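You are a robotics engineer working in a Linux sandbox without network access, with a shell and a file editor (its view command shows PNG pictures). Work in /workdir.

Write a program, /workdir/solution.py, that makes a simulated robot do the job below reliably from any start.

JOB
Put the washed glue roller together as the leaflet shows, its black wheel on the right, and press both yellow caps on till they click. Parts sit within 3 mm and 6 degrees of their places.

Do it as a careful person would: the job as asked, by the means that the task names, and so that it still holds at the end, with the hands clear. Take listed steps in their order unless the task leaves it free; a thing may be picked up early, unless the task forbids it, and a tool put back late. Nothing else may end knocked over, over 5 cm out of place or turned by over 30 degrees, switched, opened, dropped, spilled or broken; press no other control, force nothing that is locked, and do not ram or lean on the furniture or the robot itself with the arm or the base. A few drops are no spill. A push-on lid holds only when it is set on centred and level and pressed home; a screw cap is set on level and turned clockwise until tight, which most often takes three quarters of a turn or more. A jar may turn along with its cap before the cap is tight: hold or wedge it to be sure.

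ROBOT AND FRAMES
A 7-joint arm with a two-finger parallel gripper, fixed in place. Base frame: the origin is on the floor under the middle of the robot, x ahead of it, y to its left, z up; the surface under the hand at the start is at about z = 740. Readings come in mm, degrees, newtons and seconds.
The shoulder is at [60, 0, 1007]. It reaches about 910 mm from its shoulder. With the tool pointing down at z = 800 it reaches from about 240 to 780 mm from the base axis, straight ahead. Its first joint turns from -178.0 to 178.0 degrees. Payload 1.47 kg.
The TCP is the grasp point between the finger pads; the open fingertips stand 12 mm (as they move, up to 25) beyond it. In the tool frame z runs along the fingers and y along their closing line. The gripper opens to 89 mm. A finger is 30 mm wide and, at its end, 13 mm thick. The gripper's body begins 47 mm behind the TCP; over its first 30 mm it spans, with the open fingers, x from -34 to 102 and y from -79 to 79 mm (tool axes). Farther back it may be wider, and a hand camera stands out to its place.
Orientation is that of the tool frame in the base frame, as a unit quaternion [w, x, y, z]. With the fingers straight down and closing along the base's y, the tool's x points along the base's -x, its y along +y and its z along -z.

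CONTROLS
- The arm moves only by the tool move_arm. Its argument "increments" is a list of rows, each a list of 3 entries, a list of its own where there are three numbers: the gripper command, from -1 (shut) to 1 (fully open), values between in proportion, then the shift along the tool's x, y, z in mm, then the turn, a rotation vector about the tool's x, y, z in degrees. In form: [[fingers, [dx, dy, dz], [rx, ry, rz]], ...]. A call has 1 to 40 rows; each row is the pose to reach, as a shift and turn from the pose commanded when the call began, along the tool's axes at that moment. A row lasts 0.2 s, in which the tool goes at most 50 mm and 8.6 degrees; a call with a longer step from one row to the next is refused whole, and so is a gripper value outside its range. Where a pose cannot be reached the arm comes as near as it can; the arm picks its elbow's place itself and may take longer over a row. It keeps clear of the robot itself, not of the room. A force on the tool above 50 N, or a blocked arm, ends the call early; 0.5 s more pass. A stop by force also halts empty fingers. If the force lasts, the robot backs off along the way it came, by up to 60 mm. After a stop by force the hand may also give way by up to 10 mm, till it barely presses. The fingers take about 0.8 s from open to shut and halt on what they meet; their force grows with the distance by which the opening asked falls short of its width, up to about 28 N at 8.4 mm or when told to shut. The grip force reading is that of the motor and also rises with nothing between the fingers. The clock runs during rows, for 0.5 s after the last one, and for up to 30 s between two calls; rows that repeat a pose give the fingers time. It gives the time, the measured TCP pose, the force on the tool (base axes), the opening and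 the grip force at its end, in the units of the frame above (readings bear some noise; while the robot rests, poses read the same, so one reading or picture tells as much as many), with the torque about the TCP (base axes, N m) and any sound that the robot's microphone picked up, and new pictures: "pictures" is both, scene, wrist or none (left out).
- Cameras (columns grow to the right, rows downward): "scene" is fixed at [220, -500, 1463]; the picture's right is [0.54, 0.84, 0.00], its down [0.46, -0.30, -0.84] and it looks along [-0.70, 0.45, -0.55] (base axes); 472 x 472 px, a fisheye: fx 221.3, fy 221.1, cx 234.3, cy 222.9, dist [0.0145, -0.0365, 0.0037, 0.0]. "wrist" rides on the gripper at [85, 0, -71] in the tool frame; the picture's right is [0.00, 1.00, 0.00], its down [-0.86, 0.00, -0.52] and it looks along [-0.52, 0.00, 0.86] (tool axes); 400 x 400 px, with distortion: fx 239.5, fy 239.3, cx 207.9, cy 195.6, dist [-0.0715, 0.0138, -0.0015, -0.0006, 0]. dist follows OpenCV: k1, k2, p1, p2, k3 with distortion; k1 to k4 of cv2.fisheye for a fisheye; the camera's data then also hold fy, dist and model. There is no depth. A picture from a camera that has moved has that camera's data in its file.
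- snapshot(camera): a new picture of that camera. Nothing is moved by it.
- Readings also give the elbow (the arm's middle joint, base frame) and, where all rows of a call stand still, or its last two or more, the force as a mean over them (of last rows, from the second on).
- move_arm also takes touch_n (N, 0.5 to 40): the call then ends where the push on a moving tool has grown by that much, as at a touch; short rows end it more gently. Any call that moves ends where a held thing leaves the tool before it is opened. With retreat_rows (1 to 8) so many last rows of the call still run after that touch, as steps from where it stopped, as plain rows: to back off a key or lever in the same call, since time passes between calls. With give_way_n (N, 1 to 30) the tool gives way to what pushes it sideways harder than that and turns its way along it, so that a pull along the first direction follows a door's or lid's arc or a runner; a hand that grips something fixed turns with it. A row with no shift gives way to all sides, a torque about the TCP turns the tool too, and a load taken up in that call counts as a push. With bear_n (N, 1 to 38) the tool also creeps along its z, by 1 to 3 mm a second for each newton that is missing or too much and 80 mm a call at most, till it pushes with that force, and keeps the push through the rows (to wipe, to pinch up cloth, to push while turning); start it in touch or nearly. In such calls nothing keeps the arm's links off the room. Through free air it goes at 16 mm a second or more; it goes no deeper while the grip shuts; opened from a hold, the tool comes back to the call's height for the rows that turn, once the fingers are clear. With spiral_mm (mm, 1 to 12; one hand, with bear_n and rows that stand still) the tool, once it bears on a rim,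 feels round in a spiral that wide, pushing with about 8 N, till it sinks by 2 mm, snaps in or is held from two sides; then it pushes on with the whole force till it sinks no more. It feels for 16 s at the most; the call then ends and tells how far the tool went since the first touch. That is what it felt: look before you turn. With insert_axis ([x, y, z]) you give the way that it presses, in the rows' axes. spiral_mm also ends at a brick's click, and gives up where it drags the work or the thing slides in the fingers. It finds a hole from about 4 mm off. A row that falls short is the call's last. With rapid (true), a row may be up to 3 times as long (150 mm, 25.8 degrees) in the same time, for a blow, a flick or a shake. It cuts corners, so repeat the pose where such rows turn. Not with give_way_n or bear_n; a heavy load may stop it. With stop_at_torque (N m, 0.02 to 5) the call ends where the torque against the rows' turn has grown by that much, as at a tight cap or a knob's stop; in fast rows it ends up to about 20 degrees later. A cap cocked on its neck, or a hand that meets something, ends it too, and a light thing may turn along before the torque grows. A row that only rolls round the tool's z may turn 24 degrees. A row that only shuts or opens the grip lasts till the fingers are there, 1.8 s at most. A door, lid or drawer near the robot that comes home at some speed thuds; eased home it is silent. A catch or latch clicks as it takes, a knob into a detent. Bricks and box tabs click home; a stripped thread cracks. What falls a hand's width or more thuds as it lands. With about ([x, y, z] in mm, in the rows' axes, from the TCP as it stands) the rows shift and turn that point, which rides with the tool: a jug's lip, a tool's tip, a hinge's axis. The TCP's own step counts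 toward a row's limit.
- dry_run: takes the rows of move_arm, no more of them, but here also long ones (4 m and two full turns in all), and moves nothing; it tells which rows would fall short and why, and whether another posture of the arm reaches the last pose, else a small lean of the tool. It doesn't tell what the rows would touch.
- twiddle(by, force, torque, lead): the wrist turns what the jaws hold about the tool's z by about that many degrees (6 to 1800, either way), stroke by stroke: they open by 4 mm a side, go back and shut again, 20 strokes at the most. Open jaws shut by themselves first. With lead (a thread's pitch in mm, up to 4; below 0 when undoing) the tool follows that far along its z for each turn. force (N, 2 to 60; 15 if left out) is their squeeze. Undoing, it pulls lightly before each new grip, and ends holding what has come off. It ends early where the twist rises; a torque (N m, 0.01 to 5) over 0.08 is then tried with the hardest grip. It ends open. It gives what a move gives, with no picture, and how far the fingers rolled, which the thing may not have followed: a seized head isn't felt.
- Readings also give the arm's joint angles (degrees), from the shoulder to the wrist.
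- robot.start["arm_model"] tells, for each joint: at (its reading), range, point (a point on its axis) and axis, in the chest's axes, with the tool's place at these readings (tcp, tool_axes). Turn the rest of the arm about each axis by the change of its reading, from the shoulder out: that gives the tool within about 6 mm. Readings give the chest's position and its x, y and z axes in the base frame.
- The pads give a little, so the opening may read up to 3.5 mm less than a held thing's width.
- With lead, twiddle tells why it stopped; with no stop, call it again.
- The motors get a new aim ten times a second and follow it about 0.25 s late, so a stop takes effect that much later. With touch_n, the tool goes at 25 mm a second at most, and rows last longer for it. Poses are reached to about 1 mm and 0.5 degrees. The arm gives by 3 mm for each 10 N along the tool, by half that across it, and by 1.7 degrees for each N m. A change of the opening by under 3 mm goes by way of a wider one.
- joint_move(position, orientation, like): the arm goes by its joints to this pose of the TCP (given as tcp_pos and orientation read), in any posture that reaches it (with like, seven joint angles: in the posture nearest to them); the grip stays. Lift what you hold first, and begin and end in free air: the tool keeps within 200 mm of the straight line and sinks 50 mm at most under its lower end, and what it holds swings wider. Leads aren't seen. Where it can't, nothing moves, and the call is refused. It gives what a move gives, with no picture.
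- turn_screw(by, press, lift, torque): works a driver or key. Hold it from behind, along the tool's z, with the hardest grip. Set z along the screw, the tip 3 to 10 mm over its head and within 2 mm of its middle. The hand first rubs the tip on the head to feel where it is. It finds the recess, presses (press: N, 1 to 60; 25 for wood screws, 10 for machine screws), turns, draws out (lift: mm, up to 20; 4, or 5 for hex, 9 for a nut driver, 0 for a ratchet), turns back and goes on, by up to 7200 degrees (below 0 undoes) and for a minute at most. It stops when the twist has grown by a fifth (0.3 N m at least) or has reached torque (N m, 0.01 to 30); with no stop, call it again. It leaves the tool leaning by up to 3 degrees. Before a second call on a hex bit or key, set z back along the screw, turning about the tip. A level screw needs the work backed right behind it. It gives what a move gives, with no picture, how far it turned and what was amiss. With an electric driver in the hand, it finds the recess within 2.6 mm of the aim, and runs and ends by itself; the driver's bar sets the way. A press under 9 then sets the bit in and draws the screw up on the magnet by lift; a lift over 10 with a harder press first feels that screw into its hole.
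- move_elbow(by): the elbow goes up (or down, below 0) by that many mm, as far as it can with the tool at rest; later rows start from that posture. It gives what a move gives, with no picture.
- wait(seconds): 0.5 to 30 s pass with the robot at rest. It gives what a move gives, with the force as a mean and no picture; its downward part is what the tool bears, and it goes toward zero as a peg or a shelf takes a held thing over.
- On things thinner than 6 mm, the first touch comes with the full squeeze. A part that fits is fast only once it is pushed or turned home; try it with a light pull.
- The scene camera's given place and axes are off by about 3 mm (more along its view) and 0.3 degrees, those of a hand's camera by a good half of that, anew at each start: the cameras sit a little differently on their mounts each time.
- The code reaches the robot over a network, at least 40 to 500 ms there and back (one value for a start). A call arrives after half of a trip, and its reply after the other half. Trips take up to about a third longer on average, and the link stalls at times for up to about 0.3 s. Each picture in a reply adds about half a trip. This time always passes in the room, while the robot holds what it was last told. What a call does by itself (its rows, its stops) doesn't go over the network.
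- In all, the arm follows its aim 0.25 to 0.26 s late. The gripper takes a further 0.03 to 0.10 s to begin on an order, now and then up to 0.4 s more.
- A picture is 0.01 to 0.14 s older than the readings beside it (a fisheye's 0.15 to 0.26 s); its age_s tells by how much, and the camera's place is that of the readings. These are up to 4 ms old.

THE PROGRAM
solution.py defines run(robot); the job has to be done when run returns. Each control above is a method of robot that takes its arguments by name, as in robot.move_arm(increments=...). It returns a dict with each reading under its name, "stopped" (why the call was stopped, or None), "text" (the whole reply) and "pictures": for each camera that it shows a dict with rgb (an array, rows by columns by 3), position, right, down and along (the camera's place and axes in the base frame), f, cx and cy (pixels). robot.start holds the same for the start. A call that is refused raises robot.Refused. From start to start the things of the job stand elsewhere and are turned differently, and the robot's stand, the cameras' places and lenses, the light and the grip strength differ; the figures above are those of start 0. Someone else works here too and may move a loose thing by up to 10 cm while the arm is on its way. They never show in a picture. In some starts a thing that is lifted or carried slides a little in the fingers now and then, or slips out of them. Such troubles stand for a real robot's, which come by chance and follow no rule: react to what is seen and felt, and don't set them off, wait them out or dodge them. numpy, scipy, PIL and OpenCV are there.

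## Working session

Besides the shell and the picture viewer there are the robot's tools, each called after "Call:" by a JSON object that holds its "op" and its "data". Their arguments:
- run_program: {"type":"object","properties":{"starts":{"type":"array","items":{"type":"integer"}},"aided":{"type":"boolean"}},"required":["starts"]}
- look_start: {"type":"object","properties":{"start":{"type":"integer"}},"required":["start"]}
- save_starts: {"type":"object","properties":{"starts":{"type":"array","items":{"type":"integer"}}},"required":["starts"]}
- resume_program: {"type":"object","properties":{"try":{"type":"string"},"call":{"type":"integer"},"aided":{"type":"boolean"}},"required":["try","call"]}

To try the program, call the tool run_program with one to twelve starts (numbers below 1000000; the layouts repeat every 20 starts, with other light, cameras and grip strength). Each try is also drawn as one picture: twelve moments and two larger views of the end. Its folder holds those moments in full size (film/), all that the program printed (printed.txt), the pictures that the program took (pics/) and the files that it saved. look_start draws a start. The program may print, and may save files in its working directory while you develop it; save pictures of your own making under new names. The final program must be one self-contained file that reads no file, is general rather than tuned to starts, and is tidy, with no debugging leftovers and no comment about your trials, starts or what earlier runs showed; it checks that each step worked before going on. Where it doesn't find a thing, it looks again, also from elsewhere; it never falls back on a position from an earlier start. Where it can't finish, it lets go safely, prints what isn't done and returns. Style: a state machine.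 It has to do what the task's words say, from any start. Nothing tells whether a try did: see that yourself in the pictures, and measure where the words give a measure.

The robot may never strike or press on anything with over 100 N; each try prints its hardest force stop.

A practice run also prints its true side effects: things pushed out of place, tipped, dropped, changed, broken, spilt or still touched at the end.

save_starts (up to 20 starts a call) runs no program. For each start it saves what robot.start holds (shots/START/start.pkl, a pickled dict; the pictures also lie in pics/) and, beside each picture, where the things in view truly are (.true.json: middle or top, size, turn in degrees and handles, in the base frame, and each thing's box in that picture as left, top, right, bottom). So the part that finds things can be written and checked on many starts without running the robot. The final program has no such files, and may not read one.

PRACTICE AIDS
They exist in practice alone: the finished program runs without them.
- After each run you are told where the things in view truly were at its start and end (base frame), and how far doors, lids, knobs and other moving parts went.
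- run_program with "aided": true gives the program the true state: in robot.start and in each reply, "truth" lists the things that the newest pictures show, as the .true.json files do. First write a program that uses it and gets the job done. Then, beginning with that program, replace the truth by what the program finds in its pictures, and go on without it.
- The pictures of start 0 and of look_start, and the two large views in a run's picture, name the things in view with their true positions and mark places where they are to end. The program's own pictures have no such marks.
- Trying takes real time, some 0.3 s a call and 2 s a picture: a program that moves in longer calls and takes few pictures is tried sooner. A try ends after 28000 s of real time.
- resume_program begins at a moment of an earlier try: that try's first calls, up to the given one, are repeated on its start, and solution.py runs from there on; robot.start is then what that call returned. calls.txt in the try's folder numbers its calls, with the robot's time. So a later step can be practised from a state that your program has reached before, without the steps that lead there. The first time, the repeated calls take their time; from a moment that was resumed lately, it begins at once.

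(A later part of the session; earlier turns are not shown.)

```bash
cd /workdir && cat src/40_search.py
```

```text
# ---------------------------------------------------------------- searching

def thinned(points, count):
    return np.linspace(0, len(points) - 1, min(count, len(points))).astype(int)


def tolerance(shape):
    """How coarsely a shape may be searched for."""
    return 12.0 if shape is LEAFLET else 3.0


def colour_marks(thing, view, others, edges):
    """Visible points with the colour they should have: on the thing, on its mark, and round it."""
    camera, shape, gap = view.camera, thing.shape, 2 * tolerance(thing.shape)
    eye = camera[:3, 3]
    marks = []
    for colour, local in ((shape.colour, shape.patches), ("black", shape.black_patches)):
        points = apply(thing.pose, local)
        points = points[~thing.hides(eye, points, -0.3) & view.shows(points, view.project(points), others)]
        marks.append((points[thinned(points, 30)], view.likeness(colour)))
    points, _, normals, _ = edges
    keep = thinned(points, 40)
    aside = gap * normals[keep] @ camera[:3, :2].T
    halo = np.vstack([points[keep] + aside, points[keep] - aside])
    if shape.colour == "grey":
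        around = np.maximum(view.likeness("grey"), view.likeness("red"))
    else:
        around = view.open_field - view.likeness(shape.colour)
    return marks + [(halo[~thing.hides(eye, eye + 3 * (halo - eye), 0.6 * gap)], around)]


def agreement(thing, views, others, moves=np.eye(4)[None]):
    """How well edges and colours agree with the thing after each of the moves (in the base frame)."""
    sums, counts = np.zeros((2, 4, len(moves)))
    for view in views:
        edges = points, _, normals, _ = view.edges_of(thing, others)
        if len(points) < 8:
            continue
        keep = thinned(points, 70)
        layers = np.round(np.degrees(np.arctan2(normals[keep, 1], normals[keep, 0])) / 22.5).astype(int) % 8
        reach = tolerance(thing.shape) * view.data["f"] / norm(thing.position - view.camera[:3, 3])
        outline = points[keep], view.edginess(int(np.clip(round(reach), 1, 7)))
        for k, (marks, image) in enumerate([outline] + colour_marks(thing, view, others, edges)):
            spots = view.spots(marks, moves)
            counts[k] += view.open_field.take(spots).sum(1)
            sums[k] += image.take(spots + (0 if k else layers * view.open_field.size)).sum(1)
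    edge, inner = sums[0] / (counts[0] + 12), sums[1] / (counts[1] + 1)
    if thing.shape.rolls:       # a barrel shines, and shows its colour less purely
        inner = np.minimum(1.45 * inner, 1)
    black, halo = (sums[2:] + 1) / (counts[2:] + 1)
    return edge, (0.05 + 0.95 * inner) * (0.4 + 0.6 * black) * (0.2 + 0.8 * halo)


def credit(thing, views, others):
    """How sure it is that a fitted thing is there, from 0 to 1."""
    return thing.support * thing.seen / (thing.seen + 8) * agreement(thing, views, others)[1][0]


def refit(thing, views, others, slack=None, span=10):
    """A copy of the thing, fitted to the views from up to so many pixels off, with its credit."""
    copy = Thing(thing.shape, thing.pose, slack or thing.slack, thing.slack_axes)
    align(copy, views, others, span)
    fit([copy], views, others, first=[thing.pose])
    copy.credit = credit(copy, views, others)
    return copy


def settle(thing, views, others, slack=Thing.ON_TABLE):
    """A loose part fitted to the views. It is taken to lie another way only where that fits clearly better."""
    best = refit(thing, views, others, slack)
    askew = refit(best, views, others, Thing.FREE)
    before, after = (apply(levelled(thing.shape, t.pose), thing.shape.shell) for t in (best, askew))
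    if askew.clarity > 1.1 * best.clarity and norm(after - before).max() > 2:
        best = askew
    return best


def seam_shows(cap, views, others):
    """Whether the upper face of a cap that lies on its side has the dark line where its leg begins."""
    across = np.copysign(9.6, cap.pose[2, 0])
    lines = apply(cap.pose, [[(across, y, z) for y in np.linspace(-10, 10, 15)] for z in np.arange(-5, 1.1, 0.5)])
    dips = []
    for view in views:
        pixels = view.project(lines)
        if view.shows(lines[6], pixels[6], others).all():
            light = np.log(1 + cv2.remap(view.smooth, pixels.astype(np.float32), None, cv2.INTER_LINEAR).sum(2)).mean(1)
            dips.append(((light[:-8] + light[8:]) / 2 - light[4:-4]).max())
    return bool(dips) and np.median(dips) > 0.02


def right_way_up(thing, views, others):
    """Of the poses that give a fitted thing much the same outline, the one that the views bear out."""
    def merit(rival):
        if rival.shape is CAP and abs(rival.pose[2, 0]) > 0.7:
            return rival.evidence * (2 if seam_shows(rival, views, others) else 0.5)
        return rival.evidence * (1 + 0.04 * rival.pose[2, 2])

    rivals = [refit(Thing(thing.shape, thing.pose @ other), views, others, (1, 1, 0.5, 0.5, 0.5, 2), span=3)
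              for other in [np.eye(4)] + thing.shape.lookalikes]
    return max(rivals, key=merit)


def overlaps(thing, others):
    """Whether a thing would stand deep inside one of the others."""
    points = apply(thing.pose, thing.shape.shell)
    return any(other.shape.clearance(apply(inverse(other.pose), points), 1.0) < -5 for other in others)


def best_views(position, views, others, count):
    """The views that show most of what lies round a place, the sharpest first."""
    ring = position + np.array([radius * direction(a) for a in range(0, 360, 45) for radius in (20, 60)])
    merits = [view.shows(ring, view.project(ring), others).mean() / norm(position - view.camera[:3, 3]) for view in views]
    return [views[i] for i in np.argsort(merits)[::-1][:count] if merits[i] > 0.3 * max(merits)]


CELL = 6.0
GRID = np.stack(np.meshgrid(np.arange(-300, 1100, CELL), np.arange(-700, 1100, CELL), [TABLE]), -1)[:, :, 0]


def from_above(views, images, height=0.0, others=(), region=np.ones(GRID.shape[:2], bool)):
    """The mean of the views' images, laid out on a region of the grid at that height over the table."""
    points = GRID[region] + height * Z
    total, shown = np.zeros(len(points)), np.zeros(len(points))
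    for view, image in zip(views, images):
        spots = view.spots(points)[0]
        field = view.open_field.take(spots) > 0
        for other in others:
            field[field] = ~other.hides(view.camera[:3, 3], points[field], 1.0)
        total += image.take(spots) * field
        shown += field
    result = np.zeros(region.shape, np.float32)
    result[region] = total / np.maximum(shown, 1)
    return result


def table_top(views):
    """Which cells of the grid lie on the table: the rectangle round the large grey stretches."""
    grey = from_above(views, [view.likeness("table") for view in views]) > 0.7
    reach = norm((GRID - SHOULDER)[..., :2])
    grey = cv2.morphologyEx((grey & (reach > 260)).astype(np.uint8), cv2.MORPH_OPEN, np.ones((7, 7)))
    contours, _ = cv2.findContours(grey, cv2.RETR_EXTERNAL, cv2.CHAIN_APPROX_SIMPLE)
    if contours:
        largest = max(map(cv2.contourArea, contours))
        box = cv2.minAreaRect(np.vstack([c for c in contours if cv2.contourArea(c) > 0.2 * largest]))
        cv2.fillConvexPoly(grey, np.round(cv2.boxPoints(box)).astype(np.int32), 2)
    return (grey == 2) & (reach < 950)


def likely_places(shape, views, others, region, heights, count):
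    """Places over a region of the grid where the shape's colour gathers, the likeliest first."""
    images = [view.likeness(shape.colour) for view in views]
    if shape.colour == "grey":
        images = [cv2.erode(image, np.ones((5, 5))) * view.edginess(1).max(0) for image, view in zip(images, views)]
    images = [cv2.dilate(image, np.ones((3, 3))) for image in images]
    size = min(shape.radius, 150) / CELL
    shares = np.array([cv2.GaussianBlur(share, (0, 0), 0.4 * size) - 0.7 * cv2.GaussianBlur(share, (0, 0), 1.2 * size)
                       for share in (from_above(views, images, height, others, region) for height in heights)])
    places = []
    while len(places) < count and shares.max() > 0.005:
        level, *cell = np.unravel_index(shares.argmax(), shares.shape)
        place = GRID[tuple(cell)]
        places.append(place + heights[level] * Z)
        shares[:, norm(GRID - place) < max(0.45 * shape.radius, 20)] = 0
    return places


def floor_under(place, things):
    """The height of the table at a place, or of the base plate that stands there."""
    plates = [thing.shape.high[0, 2] for thing in things if thing.shape in (RACK, FRAME)
              and thing.shape.clearance(apply(inverse(thing.pose), [(*place[:2], TABLE + 2)]), 1.0) < 0]
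    return TABLE + max(plates, default=0)


def guesses_at(shape, start, views, others, rises=(0,)):
    """The best poses, each with a score, among those shifted from the start and turned about the vertical."""
    step = 1.3 * tolerance(shape)
    count = min(3 + shape.radius // (2 * step), 11)
    offsets = step * np.arange(-count, count + 1)
    moves = np.array([shift(x, y, z) for x in offsets for y in offsets for z in rises])
    middle = apply(start, shape.patches).mean(0) * (1, 1, 0)
    symmetric = any((start @ twin @ inverse(start))[2, 2] > 0.99 for twin in shape.twins[1:])
    yaws = np.arange(0, 180 if symmetric else 360, min(15.0, np.degrees(2.6 * tolerance(shape) / shape.radius)))
    if shape is LEAFLET:
        yaws = azimuth(middle) - 90 + yaws[yaws < 130] - 65
    guesses = []
    for yaw in yaws:
        at = shift(*middle) @ turn(z=yaw) @ shift(*-middle) @ start
        scores = np.multiply(*agreement(Thing(shape, at), views[:2], others, moves))
        guesses.append((scores.max(), moves[scores.argmax()] @ at))
    peaks = [g for k, g in enumerate(guesses) if g[0] >= max(guesses[k - 1][0], guesses[(k + 1) % len(guesses)][0])]
    return sorted(peaks, key=lambda guess: -guess[0])[:2]


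def most_credible(things, others):
    return max((thing for thing in things if not overlaps(thing, others)), key=credit_of, default=None)


def credit_of(thing):
    return thing.credit if thing else 0.0


def search(shape, views, others, region, rests=None):
    """The most credible thing of that shape that lies on the floor of a region of the grid, or None."""
    best = None
    height = apply(shape.rests[0], shape.patches)[:, 2].mean()
    places = likely_places(shape, views, others, region, [height], 6)
    rests = rests or shape.rests
    for place, rest in [*itertools.product(places[:3], rests), *itertools.product(places[3:], rests[:2])]:
        near, middle = best_views(place, views, others, 3), apply(rest, shape.patches).mean(0)
        start = shift(*(place - middle)[:2], floor_under(place, others)) @ rest
        found = [refit(Thing(shape, at), near, others, span=4 + tolerance(shape))
                 for _, at in guesses_at(shape, start, near, others)]
        best = max(best, most_credible(found, others), key=credit_of)
        if credit_of(best) > (0.55 if rest is rests[-1] else 0.75) and best.sure:
            break
    return best


def attitudes(shape):
    """Turns that tip a shape every way, about 25 degrees apart; of those that look the same, one."""
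    if shape.rolls:
        return [turn(y=pitch) for pitch in ((0, 20, 40, -20, -40) if len(shape.twins) == 1 else (0, 20, 40))]
    kept = []
    for x, y in itertools.product(np.arange(0, 360, 22.5), np.arange(-90, 91, 22.5)):
        tipped = turn(y=y) @ turn(x=x)
        if all((other @ twin)[2, :3] @ tipped[2, :3] < 0.94 for other in kept for twin in shape.twins):
            kept.append(tipped)
    return kept


def search_askew(shape, views, others, region):
    """The same for a thing that leans on others or lies on top of them."""
    found = []
    for place in likely_places(shape, views, others, region, range(10, 131, 15), 2):
        near, guesses = best_views(place, views, others, 4), []
        for attitude in attitudes(shape):
            start = shift(*place - apply(attitude, shape.patches).mean(0)) @ attitude
            guesses += guesses_at(shape, start, near, others, (-10, 0, 10))
        for _, at in sorted(guesses, key=lambda guess: -guess[0])[:8]:
            found.append(refit(refit(Thing(shape, at), near, others, Thing.FREE, span=12), near, others))
        if any(thing.sure for thing in found):
            break
    return most_credible(found, others)
```

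```bash
cd /workdir && cat src/45_plan.py src/50_arm.py
```

```text
# ---------------------------------------------------------------- planning

UPPER_ARM, FOREARM, FOREARM_DROOP, WRIST_OFFSET, HAND_LENGTH = 297.7, 351.2, 12.75, 76.0, 247.0
LET_GO = 5.0        # how much wider than a part the fingers open to leave it
TILTS = (0, 6, -6, 12, -12, 18, -18, 24, -24, 30, -30, 37, -37, 45, -45, 53, -53, 60, -60)

# A grasp as planned: the tool's pose, the part's pose in the hand, where it is to go, how far above
# that it is let go, how wide its faces are apart, and how much wider the fingers open on the way in.
Plan = collections.namedtuple("Plan", "tool hold goal drop width spare cost")
NO_PLAN = Plan(None, None, None, 0, 0, 0, np.inf)


def lean_of(tool):
    return float(np.degrees(np.arccos(np.clip(-tool[2, 2], -1, 1))))


def wrist_of(tool):
    """The wrist's place from the shoulder with the elbow up, and how far the hand is bent down there."""
    along = tool[:3, 2]
    flange = tool[:3, 3] - HAND_LENGTH * along - SHOULDER
    outward = unit(flange * (1, 1, 0))
    forearm, bend = outward, 90.0
    for _ in range(3):
        wrist = flange - np.sign(bend) * WRIST_OFFSET * unit(forearm - (forearm @ along) * along)
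        span = norm(wrist)
        inner = np.arccos(np.clip((FOREARM ** 2 + span ** 2 - UPPER_ARM ** 2) / (2 * FOREARM * span), -1, 1))
        pitch = np.arcsin(wrist[2] / span) - inner - np.radians(FOREARM_DROOP)
        forearm = np.cos(pitch) * outward + np.sin(pitch) * Z
        bend = np.degrees(pitch - np.arctan2(along[2], along @ outward))
    return wrist, bend


def strain(tool):
    """How awkward a pose is for the arm; infinite where it is out of reach."""
    wrist, bend = wrist_of(tool)
    roll = abs(wrap(yaw_and_lean(tool)[0] - azimuth(tool[:3, 3])))
    if norm(wrist[:2]) < 130 or not 225 < norm(wrist) < 640 or roll > 160:
        return np.inf
    return max(0, (roll - 100) / 40) ** 2 + max(0, (norm(wrist) - 605) / 25) ** 2 + min(max(0, (15 - bend) / 10), 4)


@functools.cache
def hand_points(opening):
    """Points on the fingers, on the front of the hand and on the rest of it."""
    shape = gripper_shape(opening)
    fine, medium, coarse = shape.skin(3.0), shape.skin(6.0), shape.skin(12.0)
    return fine[fine[:, 2] > -17], medium[(medium[:, 2] <= -17) & (medium[:, 2] > -78)], coarse[coarse[:, 2] <= -78]


def room_for(tools, opening, things, limit=5.0, load=None):
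    """The least clearance, up to a limit, of the hand and its load at these poses.

    It is below 0 also where they meet the table. The leaflet counts as nearer than it is.
    """
    least = limit
    clouds = [(points, points.mean(0), norm(points - points.mean(0)).max())
              for points in (*hand_points(round(opening)), load) if points is not None]
    for tool, (points, middle, radius) in itertools.product(tools, clouds):
        least = min(least, 20 * ((points @ tool[2, :3]).min() + tool[2, 3] - TABLE))
        for thing in things:
            berth = 8.0 * (thing.shape is LEAFLET)
            relative = inverse(thing.pose) @ tool
            low, high = thing.shape.bounds
            centre = apply(relative, middle)
            if least > 0 and norm(centre - np.clip(centre, low, high)) < radius + limit + berth:
                least = min(least, thing.shape.clearance(apply(relative, points), limit + berth) - berth)
        if least <= 0:
            break
    return least


def grasps(part):
    """All ways to set the fingers on a part as it lies: the tool's pose, the width and a cost."""
    across, back = np.meshgrid(np.linspace(-15, 15, 31), np.linspace(-30, 0, 31))
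    for grip, roll in itertools.product(part.shape.grips, (0, 12, -12, 22, -22) if part.shape.rolls else (0,)):
        closing = (part.pose @ turn(x=roll))[:3, grip.axis]
        if abs(closing[2]) > 0.65:
            continue
        down = unit(closing[2] * closing - Z)
        for tilt, (j, sink) in itertools.product(TILTS[:5] if roll else TILTS, enumerate(grip.sinks)):
            cosine, sine, _ = direction(tilt)
            depth = back * cosine - across * sine
            touching = depth > depth.max() - sink - grip.rise
            offset = (-(across * cosine + back * sine)[touching].mean(), 0, sink - depth.max())
            for sign, (i, anchor) in itertools.product((1, -1), enumerate(grip.anchors)):
                upright = pose(apply(part.pose, anchor), np.c_[sign * np.cross(closing, down), sign * closing, down])
                tool = upright @ shift(*offset) @ turn(y=tilt) @ shift(z=-reach_of_tips(grip.width))
                yield tool, grip.width, grip.cost + 0.3 * i + 0.5 * j + 2 * bool(roll) + 2 * (part.shape.rolls and sink < 5)


def way_in(tool, width, part, things):
    """What it costs the hand to get to a grasp and lift off, the spare opening that it takes, and how far
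    it keeps to one side, for the closing fingers to push the part over."""
    best = (np.inf, 0, 0)
    if room_for([tool], width, things) < -2.5 or room_for([tool], width + 6, [part]) <= 1:
        return best
    for aside, spares in ((0, (20, 14, 9)), (3.5, (9,)), (-3.5, (9,))):
        at = tool @ shift(y=aside)
        least = room_for([shift(z=up) @ at for up in (0, 15, 40)], width, things) if best[0] > 2 else 0
        for spare in spares if least > 1 else ():
            room = min(least, room_for([at @ shift(z=-back) for back in (0, 8, 20, 45)], min(width + spare, 89), things))
            if room > 1:
                best = min(best, (0.08 * (20 - spare) + 0.5 * max(0, 4 - room) + 0.3 * abs(aside), spare, aside))
            if room >= min(least, 4):
                break
    return best


def way_out(tool, width, things, drops):
    """What it costs the hand to let go at that pose and leave, and the drop that it takes."""
    best = (np.inf, 0)
    for drop in sorted(drops, reverse=True):
        at = shift(z=drop) @ tool
        room = room_for([at @ shift(z=-back) for back in (0, 15)], width + LET_GO, things, 3.0)
        if room < 0.3:
            break
        best = min(best, (0.12 * drop + 0.4 * (3 - room), drop))
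    if best[0] < np.inf and room_for([shift(z=best[1] + up) @ tool for up in (10, 25, 50)], width + LET_GO, things) < 0.3:
        return np.inf, 0
    return best


def plan_move(part, goals, things, drops=(0,), shunned=()):
    """The best grasp that takes a part to one of the goals, each a pose with a cost.

    Where there is none, the plan's cost is infinite.
    """
    options = []
    for tool, width, cost in grasps(part):
        cost += (lean_of(tool) / 25) ** 2 + strain(tool) + strain(tool @ shift(z=-70))
        cost += sum(4 for other in shunned if norm(untwist(inverse(other) @ tool)) < 20)
        hold = inverse(part.pose) @ tool
        for goal, extra in goals if cost < np.inf else ():
            lean = lean_of(goal @ hold)
            if lean < 62:
                options.append((cost + extra + (lean / 16) ** 2, tool, width, goal, goal @ hold))
    best, entries, patience = NO_PLAN, {}, 150
    for cost, tool, width, goal, end in sorted(options, key=lambda option: option[0]):
        patience -= best is not NO_PLAN
        if cost > best.cost or not patience:
            break
        if id(tool) not in entries:
            entries[id(tool)] = way_in(tool, width, part, things)
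        entry, spare, aside = entries[id(tool)]
        if cost + entry < best.cost:
            cost += strain(end) + strain(shift(z=100) @ end) / 2
        if cost + entry < best.cost:
            leaving, drop = way_out(end, width, things, drops)
            if cost + entry + leaving < best.cost:
                best = Plan(tool @ shift(y=aside), inverse(tool) @ part.pose, goal, drop, width, spare, cost + entry + leaving)
    return best


def canted(part):
    """The part as it would stand if the closing fingers tipped it a little onto one edge."""
    for axis, angle in itertools.product(part.pose[:3, :3].T, (13, -13)):
        at = pose(part.position, (turn(*angle * axis) @ part.pose)[:3, :3])
        rise = bottom_of(part.shape, part.pose) - bottom_of(part.shape, at)
        if abs(axis[2]) < 0.3 and rise < 3.5:
            yield Thing(part.shape, shift(z=rise) @ at)


def bottom_of(shape, at):
    return apply(at, shape.shell)[:, 2].min()


def likenesses(shape, at):
    """The poses in which a shape looks the same as at that one."""
    rolls = range(-40, 41, 10) if shape.rolls else (0,)
    return [at @ twin @ turn(x=roll) for twin in shape.twins for roll in rolls]


def levelled(shape, at):
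    """The same pose, a roller being rolled so that its y lies level."""
    if not shape.rolls or abs(at[2, 0]) > 0.95:
        return at
    y = unit(np.cross(Z, at[:3, 0]))
    return pose(at[:3, 3], np.c_[at[:3, 0], y, np.cross(at[:3, 0], y)])


def viewpoint(target, yaw, distance, slant):
    """The tool pose whose camera looks at the target, so far off the vertical, from the heading yaw."""
    tool = hand((0, 0, 0), yaw) @ turn(y=31.2 - slant)
    camera = tool @ CAMERA_IN_TOOL
    return shift(*(target - distance * camera[:3, 2] - camera[:3, 3])) @ tool


def viewpoints(target, distance, count, things, blinds, taken=()):
    """Clear tool poses that show the target past the blinds from different sides."""
    ring = target + np.array([15 * direction(angle) + 8 * Z for angle in range(0, 360, 60)])
    options = []
    for roll, slant, farther in itertools.product(range(-135, 136, 30), (31, 16, 0, -15), (0, 50, 110)):
        tool = viewpoint(target, azimuth(target) + roll, distance + farther, slant)
        cost = strain(tool) + (31 - slant) / 30 + farther / 50 + abs(roll) / 200
        if cost < np.inf:
            eye = (tool @ CAMERA_IN_TOOL)[:3, 3]
            hidden = np.any([np.zeros(len(ring))] + [blind.hides(eye, ring, 1.0) for blind in blinds], 0)
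            options.append((cost + 6 * hidden.mean(), unit(target - eye), tool))
    chosen, sights = [], [unit(target - view.camera[:3, 3]) for view in taken]
    while options and len(chosen) < count:
        options.sort(key=lambda o: o[0] + 6 * sum(max(0, 0.75 - norm(o[1] - sight)) for sight in sights))
        _, sight, tool = options.pop(0)
        if room_for([tool], 89, things, 20.0) > 15:
            chosen.append(tool)
            sights.append(sight)
    return sorted(chosen, key=lambda tool: wrap(yaw_and_lean(tool)[0] - azimuth(target)))


# ---------------------------------------------------------------- moving

HEADROOM = 135.0        # over the table, for whatever the arm swings across it


def polar(tool):
    """Azimuth, radius, height, roll and lean of the tool, as seen from the shoulder."""
    angle = azimuth(tool[:3, 3])
    roll, lean = yaw_and_lean(turn(z=-angle) @ tool)
    return np.r_[angle, norm((tool[:3, 3] - SHOULDER)[:2]), tool[2, 3], roll, lean[:2]]


def from_polar(p):
    return shift(*SHOULDER[:2]) @ turn(z=p[0]) @ hand((p[1], 0, p[2]), p[3], (*p[4:], 0))


def way(start, goal, step=40.0, last_joint=0.0):
    """Poses a row apart that swing round the shoulder, the wrist rolling the way it has room for."""
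    a, b = polar(start), polar(goal)
    roll = wrap(b[3] - a[3])
    a[3] = b[3] - roll if abs(roll) < 20 else wrap(a[3] + last_joint) - last_joint
    rough = [from_polar(p) for p in np.linspace(a, b, 7)]
    moves = np.array([untwist(inverse(p) @ q) for p, q in zip(rough, rough[1:])])
    count = 1 + int(6 * max(norm(moves[:, :3]).max() / step, norm(moves[:, 3:]).max() / 7.5))
    return [from_polar(p) for p in np.linspace(a, b, count + 1)[1:]]


def raised(tool, height, pull=0.0):
    """The tool at that height or more, pulled toward the shoulder and kept within easy reach."""
    p = polar(tool)
    p[1:3] = max(p[1] - pull, min(p[1], 330)), max(p[2], height)
    for _ in range(30):
        span = norm(wrist_of(from_polar(p))[0])
        p[1] += 8 * (int(span < 235) - int(span > 630))
    return from_polar(p)


def route(start, goal, opening, things, load=None):
    """The stops of the lowest way up, across and down that has room; None if there is none."""
    points = np.vstack([hand_points(round(opening))[0]] + ([] if load is None else [load]))
    floor = TABLE + HEADROOM - min((points @ tool[2, :3]).min() for tool in (start, goal))
    best = (0.0, None)
    for higher, pull in sorted(itertools.product((0, 60, 130, 190), (0, 50, 120)), key=sum):
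        up, over = (raised(tool, floor + higher, pull) for tool in (start, goal))
        room = room_for(way(up, over, 25.0), opening, things, 20.0, load)
        if room > best[0]:
            legs = way(start, up, 20.0)[1:] + way(over, goal, 20.0)[:-1]
            room = min(room, max(1, 5 * room_for(legs, opening, things, 4.0, load)))
        if room > best[0]:
            best = (room, [up, over, goal])
        if room >= 20:
            break
    return best[1]


class Arm:
    """The robot. Each move is worked out from the measured pose, so errors do not add up."""

    def __init__(self, robot):
        self.robot, self.reading = robot, robot.start
        self.grip = 1.0
        self.mount = np.zeros(6)
        self.latched = False    # whether the last that was heard of a catch was its taking

    @property
    def tool(self):
        w, x, y, z = self.reading["orientation"]
        return pose(self.reading["tcp_pos"], Rotation.from_quat([x, y, z, w]).as_matrix())

    @property
    def opening(self):
        return self.reading["gripper_width"]

    def follow(self, start, poses, **options):
        """Go through the poses, one to a row. Returns why the arm stopped early, or None."""
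        while poses:
            batch, poses = poses[:20], poses[20:]
            steps = [untwist(inverse(start) @ p) for p in batch]
            rows = [[self.grip, step[:3].tolist(), step[3:].tolist()] for step in steps]
            self.reading = self.robot.move_arm(increments=rows, **options)
            for sound in re.findall("snap|click|pop", str(self.reading.get("heard"))):
                self.latched = sound != "pop"
            if self.reading["stopped"] or "out of reach" in self.reading["text"]:
                return self.reading["stopped"] or "out of reach"
            start = batch[-1]
        return None

    def go(self, goal, step=40.0, start=None, **options):
        start = self.tool if start is None else start
        return self.follow(start, way(start, goal, step, self.reading["joint angles"][6]) + [goal], **options)

    def stay(self, rows, **options):
        return self.follow(self.tool, [self.tool] * rows, **options)

    def open_to(self, opening):
        self.grip = float(np.clip(opening / 44.5 - 1, -1, 1))
        self.stay(3)

    def look(self, load=None):
        picture = self.robot.snapshot(camera="wrist")["pictures"]["wrist"]
        return View(picture, self.tool[:3, 3], self.opening, self.mount, load)
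```

```bash
cd /workdir && sed -n 1,300p src/60_job.py
```

```text
# ---------------------------------------------------------------- the job

# A step of the leaflet: the part's seat in the frame, its place in the rack, the heights above the seat
# at which it meets its guides and at which it may be let go, its top, and the push that seats it.
Step = collections.namedtuple("Step", "name shape seat in_rack gates drops top push")
STEPS = (
    Step("trough", TROUGH, (0, 0, 26), None, (94, 6), (0,), -11, 8),
    Step("wiper", WIPER, (0, 24.5, 74), (0, 74, 34), (58,), (0, 10, 20), 26, 6),
    Step("brass roller", BRASS, (0, 0, 56), (0, -80, 38), (54,), range(0, 28, 3), 20, 0),
    Step("rubber roller", RUBBER, (0, 0, 88), (0, 0, 34), (22,), (0, 3, 6), 12, 0),
    Step("right cap", CAP, (72, 0, 109), None, (7.5,), (0,), 9.4, 20),
    Step("left cap", CAP, (-72, 0, 109), None, (7.5,), (0,), 9.4, 20),
    Step("shelf", SHELF, (0, -56, 71), None, (9,), (0, 2, 4), 4.7, 8),
)
SURE, LIKELY = 0.45, 0.2        # credits
MOST_TROUBLES = 12              # in one step, counting each new grip
SET_DOWN_DROPS = (0, 3, 6, 9, 12, 15)


class Trouble(Exception):
    """Something did not work. The message tells what; a state may be named that puts it right."""

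    def __init__(self, message, remedy=None):
        super().__init__(message)
        self.remedy = remedy


def misfit(shape, at, goal):
    """How far a pose is from the nearest one that looks like the goal, in mm and degrees."""
    errors = [untwist(inverse(levelled(shape, goal @ twin)) @ levelled(shape, at)) for twin in shape.twins]
    error = min(errors, key=lambda e: norm(e[3:]))
    return norm(error[:3]), norm(error[3:])


class Assembly:
    """A state machine: each state is a method that returns the next one."""

    def __init__(self, robot):
        self.arm = Arm(robot)
        self.ahead = azimuth(self.arm.tool[:3, 3])
        self.frame = self.rack = self.leaflet = None
        self.views = []             # of the last survey
        self.close_views = []       # of this step's part since it last moved
        self.table = None           # the cells of the grid that lie on the table
        self.loose = {}             # for each step to come, its part where last seen
        self.done = []
        self.plan = NO_PLAN
        self.staging = False        # whether the plan only sets the part down for a better grip
        self.hold = None            # the part's pose in the hand
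        self.shunned = []           # grasps that failed
        self.barren = []            # places where a part seemed to be and was not
        self.troubles = 0
        self.stagings = []          # where the part has been set down since it last fell
        self.remedy = None

    def run(self):
        state = self.survey
        while state:
            try:
                state = state()
            except (Trouble, self.arm.robot.Refused) as trouble:
                print(f"{self.step.name}: {trouble}")
                self.troubles += 1
                self.remedy = getattr(trouble, "remedy", None)
                state = self.recover if self.troubles < MOST_TROUBLES else self.give_up
                if self.troubles > MOST_TROUBLES + 3:
                    break
        missing = [step.name for step in STEPS if step not in self.done]
        print("Not done: " + ", ".join(missing) if missing else "The glue roller is put together.")

    # ------------------------------------------------------------ what is known

    @property
    def step(self):
        return next((step for step in STEPS if step not in self.done), STEPS[-1])

    def seat(self, step):
        return self.frame.pose @ shift(*step.seat)

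    def seated(self):
        return [Thing(step.shape, self.seat(step)) for step in self.done]

    def things(self, but=None):
        """All that is known to stand on the table."""
        known = [self.frame, self.rack, self.leaflet, *self.loose.values()]
        return [thing for thing in known if thing is not None and thing is not but] + self.seated()

    def adopt(self, part):
        """Take a part for this step. If it was meant for a later one, that step gets this one's."""
        for step, other in self.loose.items():
            if other.shape is part.shape and norm(other.position - part.position) < 15:
                self.loose[step] = self.loose[self.step]
        self.loose[self.step] = part

    def near(self, position, distance):
        return self.table & (norm((GRID - position)[..., :2]) < distance)

    def free_spots(self, part):
        """Places near a part, in easy reach, with bare table all round."""
        greys = [view.likeness("table") * (1 - view.likeness("white")) for view in self.views]
        distance = norm((GRID - part.position)[..., :2])
        bare = (((from_above(self.views, greys) > 0.6) | (distance < part.shape.radius + 10)) & self.table).astype(np.uint8)
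        for thing in self.things(but=part):
            cells = (apply(thing.pose, thing.shape.shell) - GRID[0, 0])[:, :2] / CELL
            cv2.fillConvexPoly(bare, cv2.convexHull(np.round(cells).astype(np.int32)), 0)
        room = CELL * cv2.distanceTransform(bare, cv2.DIST_L2, 3) - part.shape.radius
        merit = 4 * np.minimum(room, 50) - np.abs(norm((GRID - SHOULDER)[..., :2]) - 500) - 0.3 * distance
        merit[room < 5] = -np.inf
        spots = []
        while len(spots) < 4 and merit.max() > -np.inf:
            spots.append(GRID[np.unravel_index(merit.argmax(), merit.shape)])
            merit[norm(GRID - spots[-1]) < 90] = -np.inf
        return spots

    def resting_places(self, part):
        """Poses in which a part can be left on the table, each with a cost. Its top had best face sideways."""
        shape, places = part.shape, []
        for (i, spot), yaw in itertools.product(enumerate(self.free_spots(part)), range(0, 360, 30)):
            for rest, regrips in zip(shape.rests, shape.regrips):
                at = shift(*spot) @ turn(z=yaw) @ rest
                cost = 35 * regrips + 0.5 * i + abs(norm((spot - SHOULDER)[:2]) - 500) / 25
                cost += 8 * abs(0.25 + at[:3, 2] @ direction(azimuth(spot)))
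                cost += sum(8 for used in self.stagings if norm(used[:3, 3] - spot) < 60 and used[:3, 2] @ at[:3, 2] > 0.7)
                places += [(at @ twin, cost) for twin in shape.twins if cost < np.inf]
        return places

    # ------------------------------------------------------------ moves and looks

    def feel(self, goal, step=40.0, **options):
        """Move toward a pose; tells whether a touch ended the move."""
        stopped = self.arm.go(goal, step, **options)
        if self.hold is None and "left the tool" in str(stopped):
            stopped = self.arm.go(goal, step, **options)
        self.check_hold()
        if stopped == "out of reach":
            raise Trouble("a pose is out of reach")
        return bool(stopped)

    def move(self, goal, step=40.0, **options):
        if self.feel(goal, step, **options):
            raise Trouble("the hand met something on its way")

    def check_hold(self):
        if self.hold is not None and self.arm.opening < 0.5 * self.plan.width:
            last = (self.arm.tool @ self.hold)[:3, 3]
            below = shift(*last[:2], TABLE) @ self.step.shape.rests[0]
            self.loose[self.step] = Thing(self.step.shape, self.plan.goal if norm(last - self.plan.goal[:3, 3]) < 20 else below)
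            self.hold, self.stagings = None, []
            raise Trouble("it slipped out of the fingers")

    def travel(self, goal, but=None):
        load = None if self.hold is None else apply(self.hold, self.step.shape.shell)
        stops = route(self.arm.tool, goal, self.arm.opening, self.things(but), load)
        if stops is None:
            raise Trouble("there is no clear way")
        for stop in stops:
            if stop is goal or norm(untwist(inverse(self.arm.tool) @ stop)) > 6 < norm(untwist(inverse(goal) @ stop)):
                self.move(stop)

    def look(self):
        """A view of the room, past whatever the hand holds."""
        return self.arm.look(None if self.hold is None else Thing(self.step.shape, self.hold))

    def look_round(self, target, distance, count, blinds, taken=()):
        """The views already taken of a place, and so many more from other sides."""
        views = list(taken)
        if self.arm.grip < 1 and self.hold is None:
            self.arm.open_to(89)
        for tool in viewpoints(target, distance, count, self.things(), blinds, taken):
            self.travel(tool)
            views.append(self.look())
        if not views:
            raise Trouble("there is no place to look from")
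        return views

    def in_hand(self, view, others):
        """The held part as a view shows it. It is taken to have slid far only where that fits clearly better."""
        part = Thing(self.step.shape, view.tool @ self.plan.hold, slack_axes=view.tool[:3, :3])
        slid = refit(part, [view], others, (4, 0.3, 4, 0.25, 5, 0.8), span=18)
        part = refit(part, [view], others, (1.2, 0.3, 1.8, 0.25, 1.5, 0.6))
        if slid.clarity > 1.2 * part.clarity:
            part, self.plan = slid, self.plan._replace(hold=inverse(view.tool) @ slid.pose)
        self.hold = inverse(view.tool) @ part.pose
        return part

    def inspect(self, guess, others):
        """A loose part as two close looks at a guess of its pose show it."""
        views = self.look_round(guess.position, 240, 2, others)
        self.close_views += views
        part = settle(guess, views, others)
        if part.shape.lookalikes and (self.troubles or part.shape is CAP):
            part = right_way_up(part, best_views(part.position, self.close_views, others, 4), others)
        part.pose = shift(z=max(0, TABLE - bottom_of(part.shape, part.pose))) @ levelled(part.shape, part.pose)
        part.slack = Thing.ON_TABLE
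        return part

    def aim(self, lift):
        """By sight, bring the held part so far above its seat."""
        goal_in_frame = inverse(self.frame.pose) @ self.plan.goal
        for patience in range(6):
            view = self.arm.look()
            others = self.things(but=self.frame)
            part = self.in_hand(view, others + [self.frame])
            frame = refit(self.frame, [view], others + [part], (3, 3, 1, 0.08, 0.08, 1), span=7)
            if frame.support < 0.55 or frame.credit < LIKELY:
                raise Trouble("the frame is not where it was", self.find_frame)
            goal = shift(z=lift) @ frame.pose @ goal_in_frame
            error = untwist(inverse(part.pose) @ goal)
            if part.shape.rolls:
                goal = goal @ turn(x=-error[3])
                error[3] = 0
            off = goal[:3, 3] - part.position
            if norm(off[:2]) < 0.5 + 0.1 * patience and abs(off[2]) < 2 and norm(error[3:]) * part.shape.radius < 50:
                return
            self.move(goal @ inverse(part.pose) @ view.tool, 10.0, start=view.tool, touch_n=8)

    def lift(self):
        """How far the held part is above its goal."""
        return (self.arm.tool @ self.hold)[2, 3] - self.plan.goal[2, 3]

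    def sink(self, depth, touch, **options):
        return self.feel(shift(z=-depth) @ self.arm.tool, 3.0 if depth > 15 else 1.5, touch_n=touch, **options)

    def bear(self, force, **options):
        self.arm.stay(6, bear_n=force, insert_axis=(-Z @ self.arm.tool[:3, :3]).tolist(), **options)
        self.check_hold()

    def rise(self, by):
        self.move(raised(self.arm.tool, self.arm.tool[2, 3] + by), 5.0, give_way_n=3, touch_n=20)

    def get_clear(self):
        """Lift the hand, and what it holds, above all that stands on the table."""
        lowest = self.arm.tool[2, 3] - reach_of_tips(0)
        if self.hold is not None:
            lowest = min(lowest, bottom_of(self.step.shape, self.arm.tool @ self.hold))
        if lowest < TABLE + HEADROOM - 15:
            self.rise(TABLE + HEADROOM - 10 - lowest)

    def let_go(self):
        self.hold = None
        self.arm.open_to(self.arm.opening + LET_GO + 0.5)

    # ------------------------------------------------------------ states

    def survey(self):
        """Look along the table from high up, to both sides as far as it goes."""
        def look_at(angle):
            self.move(viewpoint(SHOULDER * (1, 1, 0) + 520 * direction(angle) + TABLE * Z, angle, 490, 0))
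            self.views.append(self.arm.look())
            return self.views[-1]

        self.move(raised(self.arm.tool, 1100))
        self.arm.open_to(89)
        self.views = []
        middle = self.ahead + 9 * (self.troubles % 3)
        first = look_at(middle)
        for side in (1, -1):
            view = first
            for angle in middle + side * np.array([27, 54, 81]):
                strip = SHOULDER * (1, 1, 0) + TABLE * Z + np.arange(350, 750, 10)[:, None] * direction(angle - 10 * side)
                if view.likeness("table").take(view.spots(strip)).mean() < 0.08 or abs(angle) > 150:
                    break
                view = look_at(angle)
        self.table = table_top(self.views)
        self.leaflet = self.leaflet or search(LEAFLET, self.views, [], self.table)
        frame = search(FRAME, self.views, [self.leaflet] * bool(self.leaflet), self.table)
        if frame is None or frame.credit < LIKELY:
            raise Trouble("the frame is not to be seen")
        self.frame = frame
        return self.calibrate

    def calibrate(self):
        """Fix the frame's pose and the camera's mount from four sides."""
        views = self.look_round(self.frame.position + 50 * Z, 235, 4, [self.leaflet] * bool(self.leaflet))
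        self.frame = refit(self.frame, views, self.things(but=self.frame))
        fit([self.frame], views, self.things(but=self.frame), (5, 4, 3, 2, 1.5, 1.5), calibrate=len(views) > 2)
        if self.frame.support < 0.6:
            raise Trouble("the frame is not where it was")
        return self.take_stock

    def take_stock(self):
        """Find the rack and all loose parts in the pictures of the survey."""
        region = self.near(self.frame.position, 550)
        self.loose = {}
        if self.rack is None:
            self.leaflet = search(LEAFLET, self.views, [self.frame], region)
            self.rack = search(RACK, self.views, self.things(), region)
        for place in self.barren:
            region &= ~self.near(place, 40)
        for step in sorted((s for s in STEPS if s not in self.done), key=lambda s: (not s.in_rack, s.shape is TROUGH)):
            if step.in_rack and self.rack and not (step is self.step and self.troubles):
                self.loose[step] = Thing(step.shape, self.rack.pose @ shift(*step.in_rack))
                continue
            for rests in (step.shape.rests[:1], step.shape.rests):
                part = search(step.shape, self.views, self.things(), region, rests)
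                if part and part.credit > (LIKELY / 2 if rests is step.shape.rests else SURE):
                    self.loose[step] = part
                    break
```

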